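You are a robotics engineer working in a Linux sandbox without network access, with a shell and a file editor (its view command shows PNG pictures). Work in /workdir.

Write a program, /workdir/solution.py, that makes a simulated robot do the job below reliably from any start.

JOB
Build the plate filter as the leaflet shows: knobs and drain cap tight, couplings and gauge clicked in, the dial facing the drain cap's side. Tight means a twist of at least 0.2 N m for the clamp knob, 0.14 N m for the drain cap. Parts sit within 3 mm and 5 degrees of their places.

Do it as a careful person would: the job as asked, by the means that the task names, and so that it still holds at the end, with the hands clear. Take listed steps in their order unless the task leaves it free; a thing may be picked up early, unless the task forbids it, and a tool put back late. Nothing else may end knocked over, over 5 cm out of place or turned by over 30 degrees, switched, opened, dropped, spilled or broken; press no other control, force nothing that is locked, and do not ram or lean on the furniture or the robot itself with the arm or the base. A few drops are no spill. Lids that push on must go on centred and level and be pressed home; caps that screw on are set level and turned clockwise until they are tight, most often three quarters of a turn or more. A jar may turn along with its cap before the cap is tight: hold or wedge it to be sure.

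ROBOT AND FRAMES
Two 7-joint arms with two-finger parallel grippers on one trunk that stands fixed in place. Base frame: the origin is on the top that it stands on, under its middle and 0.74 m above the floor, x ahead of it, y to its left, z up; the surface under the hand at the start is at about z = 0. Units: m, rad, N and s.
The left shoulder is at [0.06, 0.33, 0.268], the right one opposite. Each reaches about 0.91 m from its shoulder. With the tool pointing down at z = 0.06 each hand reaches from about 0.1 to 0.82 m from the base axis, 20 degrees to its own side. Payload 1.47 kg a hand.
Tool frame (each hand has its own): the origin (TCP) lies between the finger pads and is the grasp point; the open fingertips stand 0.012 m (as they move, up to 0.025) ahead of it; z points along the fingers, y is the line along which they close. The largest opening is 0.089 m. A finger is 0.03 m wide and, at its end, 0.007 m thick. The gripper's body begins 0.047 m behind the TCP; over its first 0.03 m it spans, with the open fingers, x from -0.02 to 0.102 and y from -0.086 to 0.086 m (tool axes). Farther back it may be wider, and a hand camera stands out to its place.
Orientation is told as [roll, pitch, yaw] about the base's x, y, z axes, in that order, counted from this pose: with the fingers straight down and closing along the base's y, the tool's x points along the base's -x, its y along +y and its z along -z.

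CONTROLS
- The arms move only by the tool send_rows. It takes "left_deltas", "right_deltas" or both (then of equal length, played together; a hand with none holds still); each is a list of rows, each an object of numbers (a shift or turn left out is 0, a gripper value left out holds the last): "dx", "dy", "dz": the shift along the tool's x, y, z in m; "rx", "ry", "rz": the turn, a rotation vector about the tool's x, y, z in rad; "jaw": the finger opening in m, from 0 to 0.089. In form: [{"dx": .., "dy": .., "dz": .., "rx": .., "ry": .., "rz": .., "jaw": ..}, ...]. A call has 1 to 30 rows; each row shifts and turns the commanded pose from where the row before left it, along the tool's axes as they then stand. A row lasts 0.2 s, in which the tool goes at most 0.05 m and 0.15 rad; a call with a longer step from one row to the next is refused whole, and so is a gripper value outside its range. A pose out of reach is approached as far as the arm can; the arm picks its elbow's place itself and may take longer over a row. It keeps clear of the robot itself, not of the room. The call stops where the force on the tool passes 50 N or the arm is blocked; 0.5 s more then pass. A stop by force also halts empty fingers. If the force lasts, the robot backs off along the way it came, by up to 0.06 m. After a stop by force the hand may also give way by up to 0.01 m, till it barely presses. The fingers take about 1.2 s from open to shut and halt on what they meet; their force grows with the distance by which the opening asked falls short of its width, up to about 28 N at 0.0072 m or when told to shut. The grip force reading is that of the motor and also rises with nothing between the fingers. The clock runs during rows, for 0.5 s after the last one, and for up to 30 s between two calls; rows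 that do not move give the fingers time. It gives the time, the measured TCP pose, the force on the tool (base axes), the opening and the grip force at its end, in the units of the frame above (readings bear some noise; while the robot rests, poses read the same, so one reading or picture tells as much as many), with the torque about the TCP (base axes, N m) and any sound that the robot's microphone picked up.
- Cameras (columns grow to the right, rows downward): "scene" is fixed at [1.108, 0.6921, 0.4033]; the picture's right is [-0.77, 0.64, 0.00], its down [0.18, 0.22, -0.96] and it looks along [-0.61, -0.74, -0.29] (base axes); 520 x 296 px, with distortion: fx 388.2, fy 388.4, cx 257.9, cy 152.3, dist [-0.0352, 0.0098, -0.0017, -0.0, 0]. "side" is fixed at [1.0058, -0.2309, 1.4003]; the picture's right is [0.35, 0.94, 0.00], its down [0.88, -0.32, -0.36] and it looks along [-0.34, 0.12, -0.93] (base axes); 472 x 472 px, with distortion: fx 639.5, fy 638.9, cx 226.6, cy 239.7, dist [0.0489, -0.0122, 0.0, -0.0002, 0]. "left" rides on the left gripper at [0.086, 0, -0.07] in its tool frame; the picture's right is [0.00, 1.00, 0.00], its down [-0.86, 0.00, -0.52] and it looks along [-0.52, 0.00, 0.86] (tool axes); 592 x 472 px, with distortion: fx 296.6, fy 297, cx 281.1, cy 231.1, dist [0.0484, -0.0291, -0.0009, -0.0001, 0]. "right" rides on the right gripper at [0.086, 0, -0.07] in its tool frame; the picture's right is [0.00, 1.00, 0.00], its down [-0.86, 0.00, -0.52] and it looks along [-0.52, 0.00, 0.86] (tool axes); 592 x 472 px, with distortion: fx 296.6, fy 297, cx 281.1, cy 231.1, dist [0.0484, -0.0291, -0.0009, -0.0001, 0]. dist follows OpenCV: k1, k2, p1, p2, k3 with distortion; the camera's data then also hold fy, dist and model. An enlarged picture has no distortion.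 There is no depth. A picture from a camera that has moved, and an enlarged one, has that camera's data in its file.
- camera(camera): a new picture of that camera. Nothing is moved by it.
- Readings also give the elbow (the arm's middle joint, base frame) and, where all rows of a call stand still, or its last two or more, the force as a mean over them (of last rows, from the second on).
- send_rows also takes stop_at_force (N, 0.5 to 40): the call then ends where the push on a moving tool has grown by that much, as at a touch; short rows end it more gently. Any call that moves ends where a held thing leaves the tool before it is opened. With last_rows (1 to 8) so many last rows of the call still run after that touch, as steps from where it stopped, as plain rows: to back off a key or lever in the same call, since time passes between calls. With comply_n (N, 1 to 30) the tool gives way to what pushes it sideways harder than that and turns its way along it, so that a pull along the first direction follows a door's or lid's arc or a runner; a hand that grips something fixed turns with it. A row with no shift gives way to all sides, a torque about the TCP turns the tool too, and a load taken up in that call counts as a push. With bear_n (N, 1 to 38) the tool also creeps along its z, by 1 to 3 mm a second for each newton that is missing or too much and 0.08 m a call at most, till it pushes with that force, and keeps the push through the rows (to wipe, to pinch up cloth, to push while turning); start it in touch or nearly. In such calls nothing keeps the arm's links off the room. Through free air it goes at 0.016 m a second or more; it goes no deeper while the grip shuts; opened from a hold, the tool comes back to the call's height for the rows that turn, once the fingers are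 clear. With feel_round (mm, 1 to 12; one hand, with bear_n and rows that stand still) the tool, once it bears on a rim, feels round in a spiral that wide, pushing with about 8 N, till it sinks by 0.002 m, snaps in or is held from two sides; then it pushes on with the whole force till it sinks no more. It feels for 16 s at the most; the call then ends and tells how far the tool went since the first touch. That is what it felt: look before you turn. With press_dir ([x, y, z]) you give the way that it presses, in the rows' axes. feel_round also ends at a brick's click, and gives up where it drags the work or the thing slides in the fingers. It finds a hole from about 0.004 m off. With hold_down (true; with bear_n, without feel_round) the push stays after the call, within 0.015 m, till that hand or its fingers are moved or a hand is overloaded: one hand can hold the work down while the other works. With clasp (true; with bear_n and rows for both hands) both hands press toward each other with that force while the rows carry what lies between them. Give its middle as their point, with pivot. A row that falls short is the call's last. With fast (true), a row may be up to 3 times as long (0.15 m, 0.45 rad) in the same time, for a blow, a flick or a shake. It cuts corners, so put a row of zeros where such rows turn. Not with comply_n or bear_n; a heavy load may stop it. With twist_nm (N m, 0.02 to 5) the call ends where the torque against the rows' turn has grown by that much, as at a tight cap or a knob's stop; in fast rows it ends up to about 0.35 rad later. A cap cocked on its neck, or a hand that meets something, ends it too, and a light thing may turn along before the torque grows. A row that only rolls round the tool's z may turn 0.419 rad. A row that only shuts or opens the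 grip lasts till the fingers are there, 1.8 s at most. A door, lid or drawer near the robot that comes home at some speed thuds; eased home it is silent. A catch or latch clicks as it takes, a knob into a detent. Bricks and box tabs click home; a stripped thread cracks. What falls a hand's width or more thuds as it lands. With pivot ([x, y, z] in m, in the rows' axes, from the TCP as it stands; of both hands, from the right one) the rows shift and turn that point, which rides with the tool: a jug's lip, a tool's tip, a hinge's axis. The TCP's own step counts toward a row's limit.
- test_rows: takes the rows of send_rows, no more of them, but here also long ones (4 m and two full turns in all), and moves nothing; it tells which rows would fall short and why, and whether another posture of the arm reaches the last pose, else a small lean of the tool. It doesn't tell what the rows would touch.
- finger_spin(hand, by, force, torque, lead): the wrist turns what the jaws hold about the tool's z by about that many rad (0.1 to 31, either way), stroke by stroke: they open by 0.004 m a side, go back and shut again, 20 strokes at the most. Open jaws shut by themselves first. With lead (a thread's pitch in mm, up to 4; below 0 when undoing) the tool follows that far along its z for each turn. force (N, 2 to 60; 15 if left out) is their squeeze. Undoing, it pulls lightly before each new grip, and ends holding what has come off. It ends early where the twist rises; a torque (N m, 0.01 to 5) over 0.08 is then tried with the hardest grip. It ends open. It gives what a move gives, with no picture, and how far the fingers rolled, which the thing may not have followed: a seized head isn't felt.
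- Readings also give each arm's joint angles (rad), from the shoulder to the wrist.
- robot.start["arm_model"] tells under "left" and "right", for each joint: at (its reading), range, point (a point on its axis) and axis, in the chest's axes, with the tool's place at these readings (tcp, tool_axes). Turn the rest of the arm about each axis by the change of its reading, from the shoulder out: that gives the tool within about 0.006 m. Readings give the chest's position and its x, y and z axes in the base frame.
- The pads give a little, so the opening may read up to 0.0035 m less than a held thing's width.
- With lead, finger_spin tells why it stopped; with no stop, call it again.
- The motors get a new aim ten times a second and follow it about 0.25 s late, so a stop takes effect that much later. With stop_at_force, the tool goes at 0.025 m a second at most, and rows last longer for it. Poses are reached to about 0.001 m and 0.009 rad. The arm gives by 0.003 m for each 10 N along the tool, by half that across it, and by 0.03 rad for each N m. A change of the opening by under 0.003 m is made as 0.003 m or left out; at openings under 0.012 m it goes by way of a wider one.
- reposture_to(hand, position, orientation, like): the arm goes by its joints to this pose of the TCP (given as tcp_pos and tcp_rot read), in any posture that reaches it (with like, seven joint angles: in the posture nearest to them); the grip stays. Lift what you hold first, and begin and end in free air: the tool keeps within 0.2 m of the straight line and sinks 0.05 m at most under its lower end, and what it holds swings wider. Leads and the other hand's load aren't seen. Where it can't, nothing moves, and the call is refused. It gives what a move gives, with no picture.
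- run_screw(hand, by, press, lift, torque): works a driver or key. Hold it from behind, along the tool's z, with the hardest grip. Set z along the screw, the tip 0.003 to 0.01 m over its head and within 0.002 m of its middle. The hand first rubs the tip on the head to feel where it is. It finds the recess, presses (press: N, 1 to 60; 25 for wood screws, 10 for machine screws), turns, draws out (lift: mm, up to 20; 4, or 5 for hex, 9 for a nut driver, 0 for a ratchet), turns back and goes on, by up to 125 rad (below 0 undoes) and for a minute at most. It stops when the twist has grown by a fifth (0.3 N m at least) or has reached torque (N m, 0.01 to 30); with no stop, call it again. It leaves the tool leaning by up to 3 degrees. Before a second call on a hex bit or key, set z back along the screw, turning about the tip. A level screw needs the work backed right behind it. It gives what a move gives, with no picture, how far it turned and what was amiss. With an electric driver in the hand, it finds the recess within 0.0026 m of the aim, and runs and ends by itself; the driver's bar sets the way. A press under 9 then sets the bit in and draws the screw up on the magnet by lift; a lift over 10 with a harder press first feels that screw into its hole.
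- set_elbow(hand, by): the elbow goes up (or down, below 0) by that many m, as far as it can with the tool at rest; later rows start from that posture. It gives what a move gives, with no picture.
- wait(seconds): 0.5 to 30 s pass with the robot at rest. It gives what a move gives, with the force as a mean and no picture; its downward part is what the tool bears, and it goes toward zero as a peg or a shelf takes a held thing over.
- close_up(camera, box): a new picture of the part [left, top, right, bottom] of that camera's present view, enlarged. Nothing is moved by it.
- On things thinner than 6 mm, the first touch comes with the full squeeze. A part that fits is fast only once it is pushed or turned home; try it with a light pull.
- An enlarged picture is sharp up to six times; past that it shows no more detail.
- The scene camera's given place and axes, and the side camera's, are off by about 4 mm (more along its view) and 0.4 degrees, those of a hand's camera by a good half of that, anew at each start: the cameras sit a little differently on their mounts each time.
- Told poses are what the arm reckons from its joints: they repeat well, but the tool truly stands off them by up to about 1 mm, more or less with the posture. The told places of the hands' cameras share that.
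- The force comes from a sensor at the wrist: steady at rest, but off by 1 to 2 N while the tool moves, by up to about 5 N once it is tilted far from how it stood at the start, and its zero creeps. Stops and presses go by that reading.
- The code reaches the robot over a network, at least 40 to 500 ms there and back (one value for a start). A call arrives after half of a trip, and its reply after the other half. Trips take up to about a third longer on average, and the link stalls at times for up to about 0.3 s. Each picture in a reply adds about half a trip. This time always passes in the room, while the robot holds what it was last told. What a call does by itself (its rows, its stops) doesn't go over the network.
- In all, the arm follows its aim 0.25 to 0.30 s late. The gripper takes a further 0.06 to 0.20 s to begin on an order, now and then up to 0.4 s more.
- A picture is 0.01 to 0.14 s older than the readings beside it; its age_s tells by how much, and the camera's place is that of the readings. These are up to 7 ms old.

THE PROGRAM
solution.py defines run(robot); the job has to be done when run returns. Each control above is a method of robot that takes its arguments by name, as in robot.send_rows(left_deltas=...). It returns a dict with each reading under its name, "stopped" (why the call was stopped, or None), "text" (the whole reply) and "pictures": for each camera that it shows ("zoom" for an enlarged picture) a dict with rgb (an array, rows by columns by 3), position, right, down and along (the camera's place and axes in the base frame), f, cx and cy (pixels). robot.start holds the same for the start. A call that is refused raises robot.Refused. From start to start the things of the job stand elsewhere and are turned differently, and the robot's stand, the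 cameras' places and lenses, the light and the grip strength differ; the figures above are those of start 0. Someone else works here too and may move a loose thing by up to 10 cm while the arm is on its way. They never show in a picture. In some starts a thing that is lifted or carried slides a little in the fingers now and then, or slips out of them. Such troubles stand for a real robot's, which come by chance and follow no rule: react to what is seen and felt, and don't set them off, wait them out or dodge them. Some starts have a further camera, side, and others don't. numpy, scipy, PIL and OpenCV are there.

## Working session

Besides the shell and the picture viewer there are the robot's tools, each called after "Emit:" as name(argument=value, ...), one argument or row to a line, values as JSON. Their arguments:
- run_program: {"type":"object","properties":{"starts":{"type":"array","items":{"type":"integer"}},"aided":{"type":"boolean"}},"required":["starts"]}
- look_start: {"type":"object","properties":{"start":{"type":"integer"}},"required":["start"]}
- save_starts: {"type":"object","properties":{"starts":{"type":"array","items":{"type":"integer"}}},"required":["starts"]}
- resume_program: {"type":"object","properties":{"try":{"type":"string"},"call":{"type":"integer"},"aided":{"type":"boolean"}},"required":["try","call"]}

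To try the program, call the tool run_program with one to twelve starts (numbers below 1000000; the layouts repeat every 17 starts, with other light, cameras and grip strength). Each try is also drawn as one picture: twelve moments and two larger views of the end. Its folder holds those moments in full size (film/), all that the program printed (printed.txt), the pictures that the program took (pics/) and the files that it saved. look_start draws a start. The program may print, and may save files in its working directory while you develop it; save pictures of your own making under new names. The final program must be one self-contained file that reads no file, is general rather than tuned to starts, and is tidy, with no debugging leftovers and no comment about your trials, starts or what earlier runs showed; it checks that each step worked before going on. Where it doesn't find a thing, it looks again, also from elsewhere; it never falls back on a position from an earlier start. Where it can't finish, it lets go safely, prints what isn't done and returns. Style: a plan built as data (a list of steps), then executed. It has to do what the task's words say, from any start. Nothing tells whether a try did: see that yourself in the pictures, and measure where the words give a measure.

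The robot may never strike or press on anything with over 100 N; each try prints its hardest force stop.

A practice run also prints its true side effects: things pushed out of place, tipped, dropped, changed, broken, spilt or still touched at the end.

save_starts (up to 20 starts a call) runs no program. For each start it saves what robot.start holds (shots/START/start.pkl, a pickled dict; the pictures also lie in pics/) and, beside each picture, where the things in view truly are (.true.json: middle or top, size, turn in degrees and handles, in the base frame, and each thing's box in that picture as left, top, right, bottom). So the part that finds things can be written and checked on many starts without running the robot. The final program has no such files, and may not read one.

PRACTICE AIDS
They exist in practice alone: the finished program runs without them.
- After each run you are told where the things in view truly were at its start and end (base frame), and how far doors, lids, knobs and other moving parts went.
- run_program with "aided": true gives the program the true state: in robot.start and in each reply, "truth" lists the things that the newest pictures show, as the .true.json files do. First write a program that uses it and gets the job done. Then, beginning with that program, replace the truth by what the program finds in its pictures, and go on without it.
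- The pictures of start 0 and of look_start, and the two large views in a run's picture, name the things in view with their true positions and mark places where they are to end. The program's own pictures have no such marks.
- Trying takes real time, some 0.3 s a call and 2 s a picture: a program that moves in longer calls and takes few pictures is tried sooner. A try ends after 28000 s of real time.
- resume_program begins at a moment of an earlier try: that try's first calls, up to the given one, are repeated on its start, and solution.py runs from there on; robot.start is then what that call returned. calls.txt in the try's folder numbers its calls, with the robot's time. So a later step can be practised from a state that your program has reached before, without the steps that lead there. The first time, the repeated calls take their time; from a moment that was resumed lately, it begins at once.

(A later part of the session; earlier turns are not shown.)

Emit:
run_program(
  starts=[1012,1013,1014,1015,1016,1017,1018,1019,1020,1021,1022,1023],
  aided=false,
)

```text
start 1012: the program ran to its end; ended at 1664 s after 1165 calls; force stops 0; side effects: none; picture: runs/044_start1012/film.png
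truly, at the start (base frame, m): feed plate middle [0.535, -0.27, 0.021], turned 90.0 degrees; coarse pad middle [0.645, 0.23, 0.019], turned 90.0 degrees; drain plate middle [0.635, -0.415, 0.021], turned 90.0 degrees; coarse pad middle [0.565, 0.07, 0.019], turned 90.0 degrees; feed plate middle [0.435, -0.415, 0.021], turned 90.0 degrees; fine pad middle [0.645, 0.07, 0.019], turned 90.0 degrees; drain plate middle [0.635, -0.27, 0.021], turned 90.0 degrees; fine pad middle [0.565, 0.15, 0.019], turned 90.0 degrees; feed plate middle [0.535, -0.415, 0.021], turned 90.0 degrees; fine pad middle [0.645, 0.15, 0.019], turned 90.0 degrees; filter head middle [0.412, -0.262, 0.03], turned -47.0 degrees; clamp knob middle [0.379, 0.078, 0.023], turned -34.0 degrees; clamp knob middle [0.665, -0.069, 0.023], turned 79.0 degrees; inlet coupling middle [0.634, 0.01, 0.018], turned 143.0 degrees; outlet coupling middle [0.708, 0.003, 0.011], turned 42.0 degrees; drain cap middle [0.569, 0.282, 0.017], turned 124.0 degrees
truly, at the end (base frame, m): feed plate middle [0.5, -0.08, 0.044], turned 90.0 degrees; coarse pad middle [0.5, -0.08, 0.063], turned 77.0 degrees; drain plate middle [0.5, -0.08, 0.085], turned 91.0 degrees; coarse pad middle [0.5, -0.081, 0.049], turned 77.0 degrees; feed plate middle [0.499, -0.08, 0.099], turned 90.0 degrees; fine pad middle [0.499, -0.08, 0.105], turned 78.0 degrees; drain plate middle [0.5, -0.08, 0.057], turned 90.0 degrees; fine pad middle [0.5, -0.081, 0.077], turned 77.0 degrees; feed plate middle [0.5, -0.08, 0.071], turned 90.0 degrees; fine pad middle [0.499, -0.08, 0.091], turned 15.0 degrees; filter head middle [0.5, -0.08, 0.122], turned -89.0 degrees; clamp knob middle [0.5, -0.122, 0.136], turned -132.0 degrees; clamp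 knob middle [0.499, -0.038, 0.136], turned 49.0 degrees; inlet coupling middle [0.566, -0.142, 0.055], turned 50.0 degrees; outlet coupling middle [0.565, -0.018, 0.055], turned 91.0 degrees; drain cap middle [0.566, -0.08, 0.038], turned -162.0 degrees
The plate filter is built.

start 1013: the program ran to its end; ended at 1643 s after 1103 calls; force stops 0; side effects: none; picture: runs/044_start1013/film.png
truly, at the start (base frame, m): feed plate middle [0.535, -0.27, 0.021], turned 90.0 degrees; coarse pad middle [0.645, 0.23, 0.019], turned 90.0 degrees; drain plate middle [0.635, -0.415, 0.021], turned 90.0 degrees; coarse pad middle [0.565, 0.07, 0.019], turned 90.0 degrees; feed plate middle [0.435, -0.415, 0.021], turned 90.0 degrees; fine pad middle [0.645, 0.07, 0.019], turned 90.0 degrees; drain plate middle [0.635, -0.27, 0.021], turned 90.0 degrees; fine pad middle [0.565, 0.15, 0.019], turned 90.0 degrees; feed plate middle [0.535, -0.415, 0.021], turned 90.0 degrees; fine pad middle [0.645, 0.15, 0.019], turned 90.0 degrees; filter head middle [0.435, -0.239, 0.03], turned -63.0 degrees; clamp knob middle [0.435, 0.071, 0.023], turned -67.0 degrees; clamp knob middle [0.315, 0.164, 0.015], turned 3.0 degrees; inlet coupling middle [0.635, -0.062, 0.018], turned -100.0 degrees; outlet coupling middle [0.394, -0.061, 0.018], turned 82.0 degrees; drain cap middle [0.549, 0.211, 0.017], turned -91.0 degrees
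truly, at the end (base frame, m): feed plate middle [0.5, -0.08, 0.044], turned 90.0 degrees; coarse pad middle [0.5, -0.081, 0.063], turned -133.0 degrees; drain plate middle [0.499, -0.08, 0.085], turned 90.0 degrees; coarse pad middle [0.5, -0.08, 0.049], turned -102.0 degrees; feed plate middle [0.5, -0.081, 0.099], turned 90.0 degrees; fine pad middle [0.5, -0.08, 0.105], turned 0.0 degrees; drain plate middle [0.5, -0.081, 0.057], turned 90.0 degrees; fine pad middle [0.5, -0.081, 0.077], turned 62.0 degrees; feed plate middle [0.5, -0.08, 0.071], turned 90.0 degrees; fine pad middle [0.499, -0.08, 0.091], turned 76.0 degrees; filter head middle [0.5, -0.08, 0.122], turned -90.0 degrees; clamp knob middle [0.5, -0.038, 0.136], turned 151.0 degrees; clamp knob middle [0.499, -0.122, 0.137], turned -24.0 degrees; inlet coupling middle [0.565, -0.142, 0.055], turned -61.0 degrees; outlet coupling middle [0.566, -0.018, 0.055], turned 93.0 degrees; drain cap middle [0.566, -0.08, 0.038], turned -89.0 degrees
The plate filter is built.

start 1014: the program ran to its end; ended at 2078 s after 1202 calls; force stops 1, the hardest at 50 N; side effects: none; picture: runs/044_start1014/film.png
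truly, at the start (base frame, m): feed plate middle [0.535, -0.27, 0.021], turned 90.0 degrees; coarse pad middle [0.645, 0.23, 0.019], turned 90.0 degrees; drain plate middle [0.635, -0.415, 0.021], turned 90.0 degrees; coarse pad middle [0.565, 0.07, 0.019], turned 90.0 degrees; feed plate middle [0.435, -0.415, 0.021], turned 90.0 degrees; fine pad middle [0.645, 0.07, 0.019], turned 90.0 degrees; drain plate middle [0.635, -0.27, 0.021], turned 90.0 degrees; fine pad middle [0.565, 0.15, 0.019], turned 90.0 degrees; feed plate middle [0.535, -0.415, 0.021], turned 90.0 degrees; fine pad middle [0.645, 0.15, 0.019], turned 90.0 degrees; filter head middle [0.398, -0.214, 0.027], turned 93.0 degrees; clamp knob middle [0.432, -0.117, 0.023], turned 4.0 degrees; clamp knob middle [0.665, -0.028, 0.023], turned 7.0 degrees; inlet coupling middle [0.644, -0.087, 0.018], turned -16.0 degrees; outlet coupling middle [0.381, 0.045, 0.018], turned -155.0 degrees; drain cap middle [0.531, 0.206, 0.017], turned 126.0 degrees
truly, at the end (base frame, m): feed plate middle [0.499, -0.08, 0.044], turned 89.0 degrees; coarse pad middle [0.5, -0.079, 0.063], turned -133.0 degrees; drain plate middle [0.499, -0.079, 0.085], turned 90.0 degrees; coarse pad middle [0.5, -0.08, 0.049], turned 77.0 degrees; feed plate middle [0.5, -0.08, 0.099], turned 90.0 degrees; fine pad middle [0.5, -0.08, 0.105], turned 61.0 degrees; drain plate middle [0.5, -0.08, 0.057], turned 89.0 degrees; fine pad middle [0.5, -0.08, 0.077], turned -1.0 degrees; feed plate middle [0.5, -0.079, 0.071], turned 90.0 degrees; fine pad middle [0.499, -0.079, 0.091], turned -16.0 degrees; filter head middle [0.5, -0.079, 0.122], turned 90.0 degrees; clamp knob middle [0.499, -0.121, 0.137], turned 59.0 degrees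; clamp knob middle [0.5, -0.037, 0.136], turned -145.0 degrees; inlet coupling middle [0.565, -0.142, 0.055], turned -88.0 degrees; outlet coupling middle [0.566, -0.018, 0.055], turned 70.0 degrees; drain cap middle [0.565, -0.08, 0.038], turned -160.0 degrees
The plate filter is built.

start 1015: the program ran to its end; ended at 1854 s after 1331 calls; force stops 0; side effects: none; picture: runs/044_start1015/film.png
truly, at the start (base frame, m): feed plate middle [0.535, -0.07, 0.021], turned 90.0 degrees; coarse pad middle [0.645, 0.43, 0.019], turned 90.0 degrees; drain plate middle [0.635, -0.215, 0.021], turned 90.0 degrees; coarse pad middle [0.565, 0.27, 0.019], turned 90.0 degrees; feed plate middle [0.435, -0.215, 0.021], turned 90.0 degrees; fine pad middle [0.645, 0.27, 0.019], turned 90.0 degrees; drain plate middle [0.635, -0.07, 0.021], turned 90.0 degrees; fine pad middle [0.565, 0.35, 0.019], turned 90.0 degrees; feed plate middle [0.535, -0.215, 0.021], turned 90.0 degrees; fine pad middle [0.645, 0.35, 0.019], turned 90.0 degrees; filter head middle [0.398, -0.02, 0.027], turned -76.0 degrees; clamp knob middle [0.378, 0.107, 0.023], turned -170.0 degrees; clamp knob middle [0.681, 0.191, 0.023], turned 163.0 degrees; inlet coupling middle [0.434, 0.248, 0.018], turned -87.0 degrees; outlet coupling middle [0.636, 0.157, 0.018], turned -71.0 degrees; drain cap middle [0.519, 0.416, 0.017], turned 12.0 degrees
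truly, at the end (base frame, m): feed plate middle [0.5, 0.119, 0.071], turned 90.0 degrees; coarse pad middle [0.5, 0.12, 0.063], turned 121.0 degrees; drain plate middle [0.5, 0.119, 0.057], turned 90.0 degrees; coarse pad middle [0.5, 0.118, 0.049], turned 77.0 degrees; feed plate middle [0.499, 0.119, 0.099], turned 90.0 degrees; fine pad middle [0.5, 0.119, 0.091], turned -44.0 degrees; drain plate middle [0.499, 0.119, 0.085], turned 90.0 degrees; fine pad middle [0.5, 0.119, 0.077], turned 165.0 degrees; feed plate middle [0.5, 0.119, 0.044], turned 90.0 degrees; fine pad middle [0.499, 0.119, 0.104], turned 135.0 degrees; filter head middle [0.5, 0.119, 0.122], turned -89.0 degrees; clamp knob middle [0.5, 0.077, 0.136], turned -132.0 degrees; clamp knob middle [0.499, 0.161, 0.136], turned 66.0 degrees; inlet coupling middle [0.566, 0.057, 0.055], turned -59.0 degrees; outlet coupling middle [0.565, 0.182, 0.055], turned 146.0 degrees; drain cap middle [0.565, 0.119, 0.038], turned 90.0 degrees
first knob on its rod: the fingers missed the knob
The plate filter is built.

start 1016: the program ran to its end; ended at 1687 s after 1149 calls; force stops 1, the hardest at 50 N; side effects: none; picture: runs/044_start1016/film.png
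truly, at the start (base frame, m): feed plate middle [0.535, -0.27, 0.021], turned 90.0 degrees; coarse pad middle [0.645, 0.23, 0.019], turned 90.0 degrees; drain plate middle [0.635, -0.415, 0.021], turned 90.0 degrees; coarse pad middle [0.565, 0.07, 0.019], turned 90.0 degrees; feed plate middle [0.435, -0.415, 0.021], turned 90.0 degrees; fine pad middle [0.645, 0.07, 0.019], turned 90.0 degrees; drain plate middle [0.635, -0.27, 0.021], turned 90.0 degrees; fine pad middle [0.565, 0.15, 0.019], turned 90.0 degrees; feed plate middle [0.535, -0.415, 0.021], turned 90.0 degrees; fine pad middle [0.645, 0.15, 0.019], turned 90.0 degrees; filter head middle [0.43, -0.308, 0.028], turned 8.0 degrees; clamp knob middle [0.681, -0.083, 0.023], turned 128.0 degrees; clamp knob middle [0.488, 0.079, 0.023], turned 48.0 degrees; inlet coupling middle [0.391, -0.094, 0.018], turned 59.0 degrees; outlet coupling middle [0.625, -0.013, 0.018], turned 15.0 degrees; drain cap middle [0.531, 0.205, 0.017], turned 162.0 degrees
truly, at the end (base frame, m): feed plate middle [0.5, -0.081, 0.044], turned 90.0 degrees; coarse pad middle [0.5, -0.081, 0.063], turned 150.0 degrees; drain plate middle [0.499, -0.082, 0.085], turned 90.0 degrees; coarse pad middle [0.5, -0.081, 0.049], turned -103.0 degrees; feed plate middle [0.499, -0.081, 0.099], turned 90.0 degrees; fine pad middle [0.499, -0.081, 0.105], turned 62.0 degrees; drain plate middle [0.5, -0.082, 0.057], turned 90.0 degrees; fine pad middle [0.5, -0.082, 0.077], turned -14.0 degrees; feed plate middle [0.5, -0.081, 0.071], turned 90.0 degrees; fine pad middle [0.5, -0.081, 0.091], turned 150.0 degrees; filter head middle [0.499, -0.081, 0.122], turned 90.0 degrees; clamp knob middle [0.499, -0.039, 0.136], turned 57.0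 degrees; clamp knob middle [0.5, -0.123, 0.137], turned -58.0 degrees; inlet coupling middle [0.566, -0.143, 0.055], turned -98.0 degrees; outlet coupling middle [0.565, -0.018, 0.055], turned 89.0 degrees; drain cap middle [0.565, -0.081, 0.038], turned 163.0 degrees
The plate filter is built.

start 1017: the program ran to its end; ended at 2119 s after 1139 calls; force stops 0; side effects: none; picture: runs/044_start1017/film.png
truly, at the start (base frame, m): feed plate middle [0.535, -0.27, 0.021], turned 90.0 degrees; coarse pad middle [0.645, 0.23, 0.019], turned 90.0 degrees; drain plate middle [0.635, -0.415, 0.021], turned 90.0 degrees; coarse pad middle [0.565, 0.07, 0.019], turned 90.0 degrees; feed plate middle [0.435, -0.415, 0.021], turned 90.0 degrees; fine pad middle [0.645, 0.07, 0.019], turned 90.0 degrees; drain plate middle [0.635, -0.27, 0.021], turned 90.0 degrees; fine pad middle [0.565, 0.15, 0.019], turned 90.0 degrees; feed plate middle [0.535, -0.415, 0.021], turned 90.0 degrees; fine pad middle [0.645, 0.15, 0.019], turned 90.0 degrees; filter head middle [0.41, -0.278, 0.028], turned 174.0 degrees; clamp knob middle [0.428, -0.039, 0.023], turned 82.0 degrees; clamp knob middle [0.485, 0.14, 0.023], turned 90.0 degrees; inlet coupling middle [0.725, 0.151, 0.01], turned 2.0 degrees; outlet coupling middle [0.422, 0.014, 0.018], turned -43.0 degrees; drain cap middle [0.515, 0.211, 0.017], turned -78.0 degrees
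truly, at the end (base frame, m): feed plate middle [0.501, -0.08, 0.044], turned 90.0 degrees; coarse pad middle [0.5, -0.08, 0.063], turned -1.0 degrees; drain plate middle [0.501, -0.08, 0.085], turned 90.0 degrees; coarse pad middle [0.501, -0.08, 0.049], turned 0.0 degrees; feed plate middle [0.5, -0.08, 0.099], turned 90.0 degrees; fine pad middle [0.501, -0.08, 0.105], turned 79.0 degrees; drain plate middle [0.5, -0.08, 0.057], turned 89.0 degrees; fine pad middle [0.501, -0.081, 0.077], turned 77.0 degrees; feed plate middle [0.501, -0.081, 0.071], turned 90.0 degrees; fine pad middle [0.501, -0.079, 0.091], turned 78.0 degrees; filter head middle [0.501, -0.081, 0.122], turned 90.0 degrees; clamp knob middle [0.5, -0.038, 0.136], turned -123.0 degrees; clamp knob middle [0.5, -0.122, 0.137], turned 7.0 degrees; inlet coupling middle [0.566, -0.142, 0.055], turned 155.0 degrees; outlet coupling middle [0.566, -0.018, 0.055], turned 91.0 degrees; drain cap middle [0.566, -0.08, 0.038], turned -127.0 degrees
layer 5: fine pad in its plate: the fine pad slipped out of the fingers
The plate filter is built.

start 1018: the program ran to its end; ended at 1869 s after 1133 calls; force stops 0; side effects: none; picture: runs/044_start1018/film.png
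truly, at the start (base frame, m): feed plate middle [0.535, -0.17, 0.021], turned 90.0 degrees; coarse pad middle [0.645, 0.33, 0.019], turned 90.0 degrees; drain plate middle [0.635, -0.315, 0.021], turned 90.0 degrees; coarse pad middle [0.565, 0.17, 0.019], turned 90.0 degrees; feed plate middle [0.435, -0.315, 0.021], turned 90.0 degrees; fine pad middle [0.645, 0.17, 0.019], turned 90.0 degrees; drain plate middle [0.635, -0.17, 0.021], turned 90.0 degrees; fine pad middle [0.565, 0.25, 0.019], turned 90.0 degrees; feed plate middle [0.535, -0.315, 0.021], turned 90.0 degrees; fine pad middle [0.645, 0.25, 0.019], turned 90.0 degrees; filter head middle [0.435, -0.17, 0.03], turned 90.0 degrees; clamp knob middle [0.453, 0.236, 0.023], turned -123.0 degrees; clamp knob middle [0.653, 0.021, 0.023], turned 65.0 degrees; inlet coupling middle [0.378, 0.188, 0.018], turned -80.0 degrees; outlet coupling middle [0.394, 0.11, 0.018], turned -3.0 degrees; drain cap middle [0.497, 0.294, 0.017], turned -63.0 degrees
truly, at the end (base frame, m): feed plate middle [0.499, 0.02, 0.071], turned 89.0 degrees; coarse pad middle [0.499, 0.02, 0.063], turned 75.0 degrees; drain plate middle [0.499, 0.021, 0.057], turned 89.0 degrees; coarse pad middle [0.499, 0.021, 0.049], turned 78.0 degrees; feed plate middle [0.499, 0.021, 0.099], turned 90.0 degrees; fine pad middle [0.499, 0.021, 0.105], turned 76.0 degrees; drain plate middle [0.499, 0.02, 0.085], turned 90.0 degrees; fine pad middle [0.499, 0.02, 0.077], turned 14.0 degrees; feed plate middle [0.5, 0.02, 0.044], turned 89.0 degrees; fine pad middle [0.499, 0.02, 0.091], turned 76.0 degrees; filter head middle [0.499, 0.021, 0.122], turned 90.0 degrees; clamp knob middle [0.499, -0.021, 0.137], turned -108.0 degrees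; clamp knob middle [0.499, 0.063, 0.136], turned -65.0 degrees; inlet coupling middle [0.564, -0.042, 0.055], turned -95.0 degrees; outlet coupling middle [0.566, 0.082, 0.055], turned 102.0 degrees; drain cap middle [0.565, 0.02, 0.038], turned 12.0 degrees
The plate filter is built.

start 1019: the program ran to its end; ended at 1610 s after 1153 calls; force stops 0; side effects: none; picture: runs/044_start1019/film.png
truly, at the start (base frame, m): feed plate middle [0.535, -0.17, 0.021], turned 90.0 degrees; coarse pad middle [0.645, 0.33, 0.019], turned 90.0 degrees; drain plate middle [0.635, -0.315, 0.021], turned 90.0 degrees; coarse pad middle [0.565, 0.17, 0.019], turned 90.0 degrees; feed plate middle [0.435, -0.315, 0.021], turned 90.0 degrees; fine pad middle [0.645, 0.17, 0.019], turned 90.0 degrees; drain plate middle [0.635, -0.17, 0.021], turned 90.0 degrees; fine pad middle [0.565, 0.25, 0.019], turned 90.0 degrees; feed plate middle [0.535, -0.315, 0.021], turned 90.0 degrees; fine pad middle [0.645, 0.25, 0.019], turned 90.0 degrees; filter head middle [0.392, -0.181, 0.027], turned -94.0 degrees; clamp knob middle [0.373, 0.123, 0.023], turned 160.0 degrees; clamp knob middle [0.46, 0.145, 0.023], turned 43.0 degrees; inlet coupling middle [0.438, 0.232, 0.018], turned -53.0 degrees; outlet coupling middle [0.406, -0.011, 0.018], turned 64.0 degrees; drain cap middle [0.552, 0.374, 0.017], turned 44.0 degrees
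truly, at the end (base frame, m): feed plate middle [0.499, 0.021, 0.071], turned 90.0 degrees; coarse pad middle [0.5, 0.02, 0.063], turned 76.0 degrees; drain plate middle [0.5, 0.02, 0.057], turned 90.0 degrees; coarse pad middle [0.499, 0.021, 0.049], turned 76.0 degrees; feed plate middle [0.499, 0.02, 0.099], turned 90.0 degrees; fine pad middle [0.498, 0.021, 0.105], turned 106.0 degrees; drain plate middle [0.5, 0.021, 0.085], turned 90.0 degrees; fine pad middle [0.5, 0.021, 0.077], turned 0.0 degrees; feed plate middle [0.5, 0.021, 0.044], turned 89.0 degrees; fine pad middle [0.5, 0.021, 0.091], turned 91.0 degrees; filter head middle [0.499, 0.02, 0.122], turned -90.0 degrees; clamp knob middle [0.499, -0.021, 0.137], turned 82.0 degrees; clamp knob middle [0.499, 0.063, 0.136], turned -63.0 degrees; inlet coupling middle [0.565, -0.042, 0.055], turned 48.0 degrees; outlet coupling middle [0.566, 0.082, 0.055], turned 68.0 degrees; drain cap middle [0.565, 0.02, 0.038], turned 33.0 degrees
head on the stack: the head slipped out of the fingers
The plate filter is built.

start 1020: the program ran to its end; ended at 1469 s after 1070 calls; force stops 0; side effects: none; picture: runs/044_start1020/film.png
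truly, at the start (base frame, m): feed plate middle [0.535, -0.27, 0.021], turned 90.0 degrees; coarse pad middle [0.645, 0.23, 0.019], turned 90.0 degrees; drain plate middle [0.635, -0.415, 0.021], turned 90.0 degrees; coarse pad middle [0.565, 0.07, 0.019], turned 90.0 degrees; feed plate middle [0.435, -0.415, 0.021], turned 90.0 degrees; fine pad middle [0.645, 0.07, 0.019], turned 90.0 degrees; drain plate middle [0.635, -0.27, 0.021], turned 90.0 degrees; fine pad middle [0.565, 0.15, 0.019], turned 90.0 degrees; feed plate middle [0.535, -0.415, 0.021], turned 90.0 degrees; fine pad middle [0.645, 0.15, 0.019], turned 90.0 degrees; filter head middle [0.435, -0.27, 0.03], turned 90.0 degrees; clamp knob middle [0.709, 0.142, 0.015], turned 55.0 degrees; clamp knob middle [0.475, 0.163, 0.023], turned 49.0 degrees; inlet coupling middle [0.649, -0.007, 0.018], turned 124.0 degrees; outlet coupling middle [0.636, -0.074, 0.018], turned -36.0 degrees; drain cap middle [0.589, 0.289, 0.017], turned 161.0 degrees
truly, at the end (base frame, m): feed plate middle [0.5, -0.079, 0.044], turned 90.0 degrees; coarse pad middle [0.5, -0.08, 0.063], turned 30.0 degrees; drain plate middle [0.5, -0.08, 0.085], turned 90.0 degrees; coarse pad middle [0.5, -0.079, 0.049], turned 77.0 degrees; feed plate middle [0.5, -0.08, 0.099], turned -90.0 degrees; fine pad middle [0.5, -0.08, 0.105], turned 30.0 degrees; drain plate middle [0.5, -0.08, 0.057], turned 90.0 degrees; fine pad middle [0.5, -0.079, 0.077], turned 15.0 degrees; feed plate middle [0.5, -0.079, 0.071], turned 89.0 degrees; fine pad middle [0.499, -0.08, 0.091], turned 106.0 degrees; filter head middle [0.499, -0.078, 0.122], turned 90.0 degrees; clamp knob middle [0.5, -0.037, 0.136], turned -99.0 degrees; clamp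 knob middle [0.499, -0.121, 0.137], turned -54.0 degrees; inlet coupling middle [0.565, -0.141, 0.055], turned -95.0 degrees; outlet coupling middle [0.566, -0.017, 0.055], turned 142.0 degrees; drain cap middle [0.566, -0.079, 0.038], turned 161.0 degrees
The plate filter is built.

start 1021: the program ran to its end; ended at 1846 s after 1300 calls; force stops 1, the hardest at 50 N; side effects: none; picture: runs/044_start1021/film.png
truly, at the start (base frame, m): feed plate middle [0.535, -0.22, 0.021], turned 90.0 degrees; coarse pad middle [0.645, 0.28, 0.019], turned 90.0 degrees; drain plate middle [0.635, -0.365, 0.021], turned 90.0 degrees; coarse pad middle [0.565, 0.12, 0.019], turned 90.0 degrees; feed plate middle [0.435, -0.365, 0.021], turned 90.0 degrees; fine pad middle [0.645, 0.12, 0.019], turned 90.0 degrees; drain plate middle [0.635, -0.22, 0.021], turned 90.0 degrees; fine pad middle [0.565, 0.2, 0.019], turned 90.0 degrees; feed plate middle [0.535, -0.365, 0.021], turned 90.0 degrees; fine pad middle [0.645, 0.2, 0.019], turned 90.0 degrees; filter head middle [0.428, -0.234, 0.029], turned 151.0 degrees; clamp knob middle [0.627, 0.028, 0.023], turned 26.0 degrees; clamp knob middle [0.435, 0.165, 0.02], turned -38.0 degrees; inlet coupling middle [0.412, -0.063, 0.018], turned -119.0 degrees; outlet coupling middle [0.381, 0.172, 0.018], turned -171.0 degrees; drain cap middle [0.573, 0.304, 0.017], turned -39.0 degrees
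truly, at the end (base frame, m): feed plate middle [0.5, -0.029, 0.071], turned 90.0 degrees; coarse pad middle [0.5, -0.03, 0.063], turned 76.0 degrees; drain plate middle [0.5, -0.03, 0.057], turned 90.0 degrees; coarse pad middle [0.499, -0.03, 0.049], turned 0.0 degrees; feed plate middle [0.5, -0.029, 0.099], turned 90.0 degrees; fine pad middle [0.499, -0.03, 0.105], turned 79.0 degrees; drain plate middle [0.5, -0.03, 0.085], turned 90.0 degrees; fine pad middle [0.5, -0.03, 0.077], turned -1.0 degrees; feed plate middle [0.499, -0.03, 0.044], turned 90.0 degrees; fine pad middle [0.499, -0.03, 0.091], turned 92.0 degrees; filter head middle [0.499, -0.03, 0.122], turned 90.0 degrees; clamp knob middle [0.5, -0.072, 0.137], turned -51.0 degrees; clamp knob middle [0.5, 0.012, 0.136], turned -74.0 degrees; inlet coupling middle [0.566, -0.092, 0.055], turned -67.0 degrees; outlet coupling middle [0.566, 0.032, 0.055], turned -17.0 degrees; drain cap middle [0.566, -0.03, 0.038], turned -39.0 degrees
gauge in the head: the gauge slipped out of the fingers
gauge in the head: no gauge is to be seen
Not done: gauge in the head; dial toward the drain cap's side; gauge clicked in; dial still toward the drain cap's side

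start 1022: the program ran to its end; ended at 1608 s after 1133 calls; force stops 0; side effects: none; picture: runs/044_start1022/film.png
truly, at the start (base frame, m): feed plate middle [0.485, -0.17, 0.021], turned 90.0 degrees; coarse pad middle [0.595, 0.33, 0.019], turned 90.0 degrees; drain plate middle [0.585, -0.315, 0.021], turned 90.0 degrees; coarse pad middle [0.515, 0.17, 0.019], turned 90.0 degrees; feed plate middle [0.385, -0.315, 0.021], turned 90.0 degrees; fine pad middle [0.595, 0.17, 0.019], turned 90.0 degrees; drain plate middle [0.585, -0.17, 0.021], turned 90.0 degrees; fine pad middle [0.515, 0.25, 0.019], turned 90.0 degrees; feed plate middle [0.485, -0.315, 0.021], turned 90.0 degrees; fine pad middle [0.595, 0.25, 0.019], turned 90.0 degrees; filter head middle [0.339, -0.195, 0.026], turned -90.0 degrees; clamp knob middle [0.593, 0.114, 0.023], turned 156.0 degrees; clamp knob middle [0.325, -0.002, 0.023], turned 15.0 degrees; inlet coupling middle [0.379, 0.124, 0.018], turned 97.0 degrees; outlet coupling middle [0.405, 0.264, 0.018], turned 94.0 degrees; drain cap middle [0.479, 0.336, 0.017], turned -80.0 degrees
truly, at the end (base frame, m): feed plate middle [0.45, 0.02, 0.071], turned 90.0 degrees; coarse pad middle [0.449, 0.019, 0.063], turned 77.0 degrees; drain plate middle [0.45, 0.019, 0.085], turned 90.0 degrees; coarse pad middle [0.449, 0.019, 0.049], turned 77.0 degrees; feed plate middle [0.449, 0.019, 0.099], turned -90.0 degrees; fine pad middle [0.45, 0.019, 0.104], turned 77.0 degrees; drain plate middle [0.45, 0.019, 0.057], turned 90.0 degrees; fine pad middle [0.45, 0.019, 0.077], turned 76.0 degrees; feed plate middle [0.449, 0.019, 0.044], turned 90.0 degrees; fine pad middle [0.45, 0.02, 0.091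], turned 106.0 degrees; filter head middle [0.449, 0.019, 0.122], turned -90.0 degrees; clamp knob middle [0.449, 0.061, 0.136], turned 31.0 degrees; clamp knob middle [0.45, -0.023, 0.136], turned -123.0 degrees; inlet coupling middle [0.516, -0.042, 0.055], turned -86.0 degrees; outlet coupling middle [0.515, 0.082, 0.055], turned 116.0 degrees; drain cap middle [0.515, 0.02, 0.038], turned -5.0 degrees
The plate filter is built.

start 1023: the program ran to its end; ended at 1559 s after 1153 calls; force stops 0; side effects: none; picture: runs/044_start1023/film.png
truly, at the start (base frame, m): feed plate middle [0.535, -0.17, 0.021], turned 90.0 degrees; coarse pad middle [0.645, 0.33, 0.019], turned 90.0 degrees; drain plate middle [0.635, -0.315, 0.021], turned 90.0 degrees; coarse pad middle [0.565, 0.17, 0.019], turned 90.0 degrees; feed plate middle [0.435, -0.315, 0.021], turned 90.0 degrees; fine pad middle [0.645, 0.17, 0.019], turned 90.0 degrees; drain plate middle [0.635, -0.17, 0.021], turned 90.0 degrees; fine pad middle [0.565, 0.25, 0.019], turned 90.0 degrees; feed plate middle [0.535, -0.315, 0.021], turned 90.0 degrees; fine pad middle [0.645, 0.25, 0.019], turned 90.0 degrees; filter head middle [0.425, -0.187, 0.03], turned -77.0 degrees; clamp knob middle [0.385, 0.09, 0.023], turned 133.0 degrees; clamp knob middle [0.459, 0.157, 0.023], turned -118.0 degrees; inlet coupling middle [0.613, 0.061, 0.018], turned -110.0 degrees; outlet coupling middle [0.719, 0.226, 0.01], turned 52.0 degrees; drain cap middle [0.514, 0.386, 0.017], turned -110.0 degrees
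truly, at the end (base frame, m): feed plate middle [0.5, 0.02, 0.071], turned 90.0 degrees; coarse pad middle [0.5, 0.019, 0.049], turned 0.0 degrees; drain plate middle [0.5, 0.019, 0.085], turned 90.0 degrees; coarse pad middle [0.499, 0.02, 0.063], turned 0.0 degrees; feed plate middle [0.499, 0.019, 0.099], turned 90.0 degrees; fine pad middle [0.499, 0.019, 0.105], turned 91.0 degrees; drain plate middle [0.5, 0.02, 0.057], turned 90.0 degrees; fine pad middle [0.499, 0.02, 0.077], turned 76.0 degrees; feed plate middle [0.499, 0.019, 0.043], turned 90.0 degrees; fine pad middle [0.499, 0.02, 0.091], turned 30.0 degrees; filter head middle [0.499, 0.02, 0.122], turned -90.0 degrees; clamp knob middle [0.5, -0.022, 0.137], turned 17.0 degrees; clamp knob middle [0.5, 0.062, 0.136], turned 113.0 degrees; inlet coupling middle [0.566, -0.042, 0.055], turned -112.0 degrees; outlet coupling middle [0.56, 0.08, 0.065], turned -131.0 degrees; drain cap middle [0.566, 0.02, 0.038], turned -105.0 degrees
blue coupling in its port: the blue coupling did not stay in its seat
blue coupling in its port: no blue coupling is to be seen
Not done: blue coupling in its port; blue coupling clicked in; gauge in the head; dial toward the drain cap's side; gauge clicked in; dial still toward the drain cap's side
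```

```bash
cd /workdir; cat pm.py; tail -n +1 runs/044_start1021/printed.txt; wc -l runs/044_start1021/calls.txt; grep -n -i "left the tool\|slip" runs/044_start1021/calls.txt | head; ls runs/044_start1021 runs/044_start1021/film
```

```text
import sys,glob,os,json
def picmap(run):
    calls=[l.split() for l in open(f'/workdir/runs/{run}/calls.txt')]
    cu=[(int(c[0]),float(c[1])) for c in calls if c[3] in('close_up','camera')]
    pics=sorted(glob.glob(f'/workdir/runs/{run}/pics/*_zoom.png'),key=lambda f:int(os.path.basename(f).split('_')[0]))
    return [(c,t,p) for (c,t),p in zip(cu,pics)],len(cu),len(pics)
if __name__=='__main__':
    m,a,b=picmap(sys.argv[1]); print(a,b,file=sys.stderr)
    print(' '.join(p for c,t,p in m if int(sys.argv[2])<=c<=int(sys.argv[3])))
gauge in the head: the gauge slipped out of the fingers
gauge in the head: no gauge is to be seen
Not done: gauge in the head; dial toward the drain cap's side; gauge clicked in; dial still toward the drain cap's side
1300 runs/044_start1021/calls.txt
runs/044_start1021:
calls.txt
film
film.png
pics
printed.txt
solution.py

runs/044_start1021/film:
00_0s.png
01_45s.png
02_97s.png
03_184s.png
04_290s.png
05_450s.png
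06_619s.png
07_805s.png
08_999s.png
09_1233s.png
10_1523s.png
11_1846s.png
```

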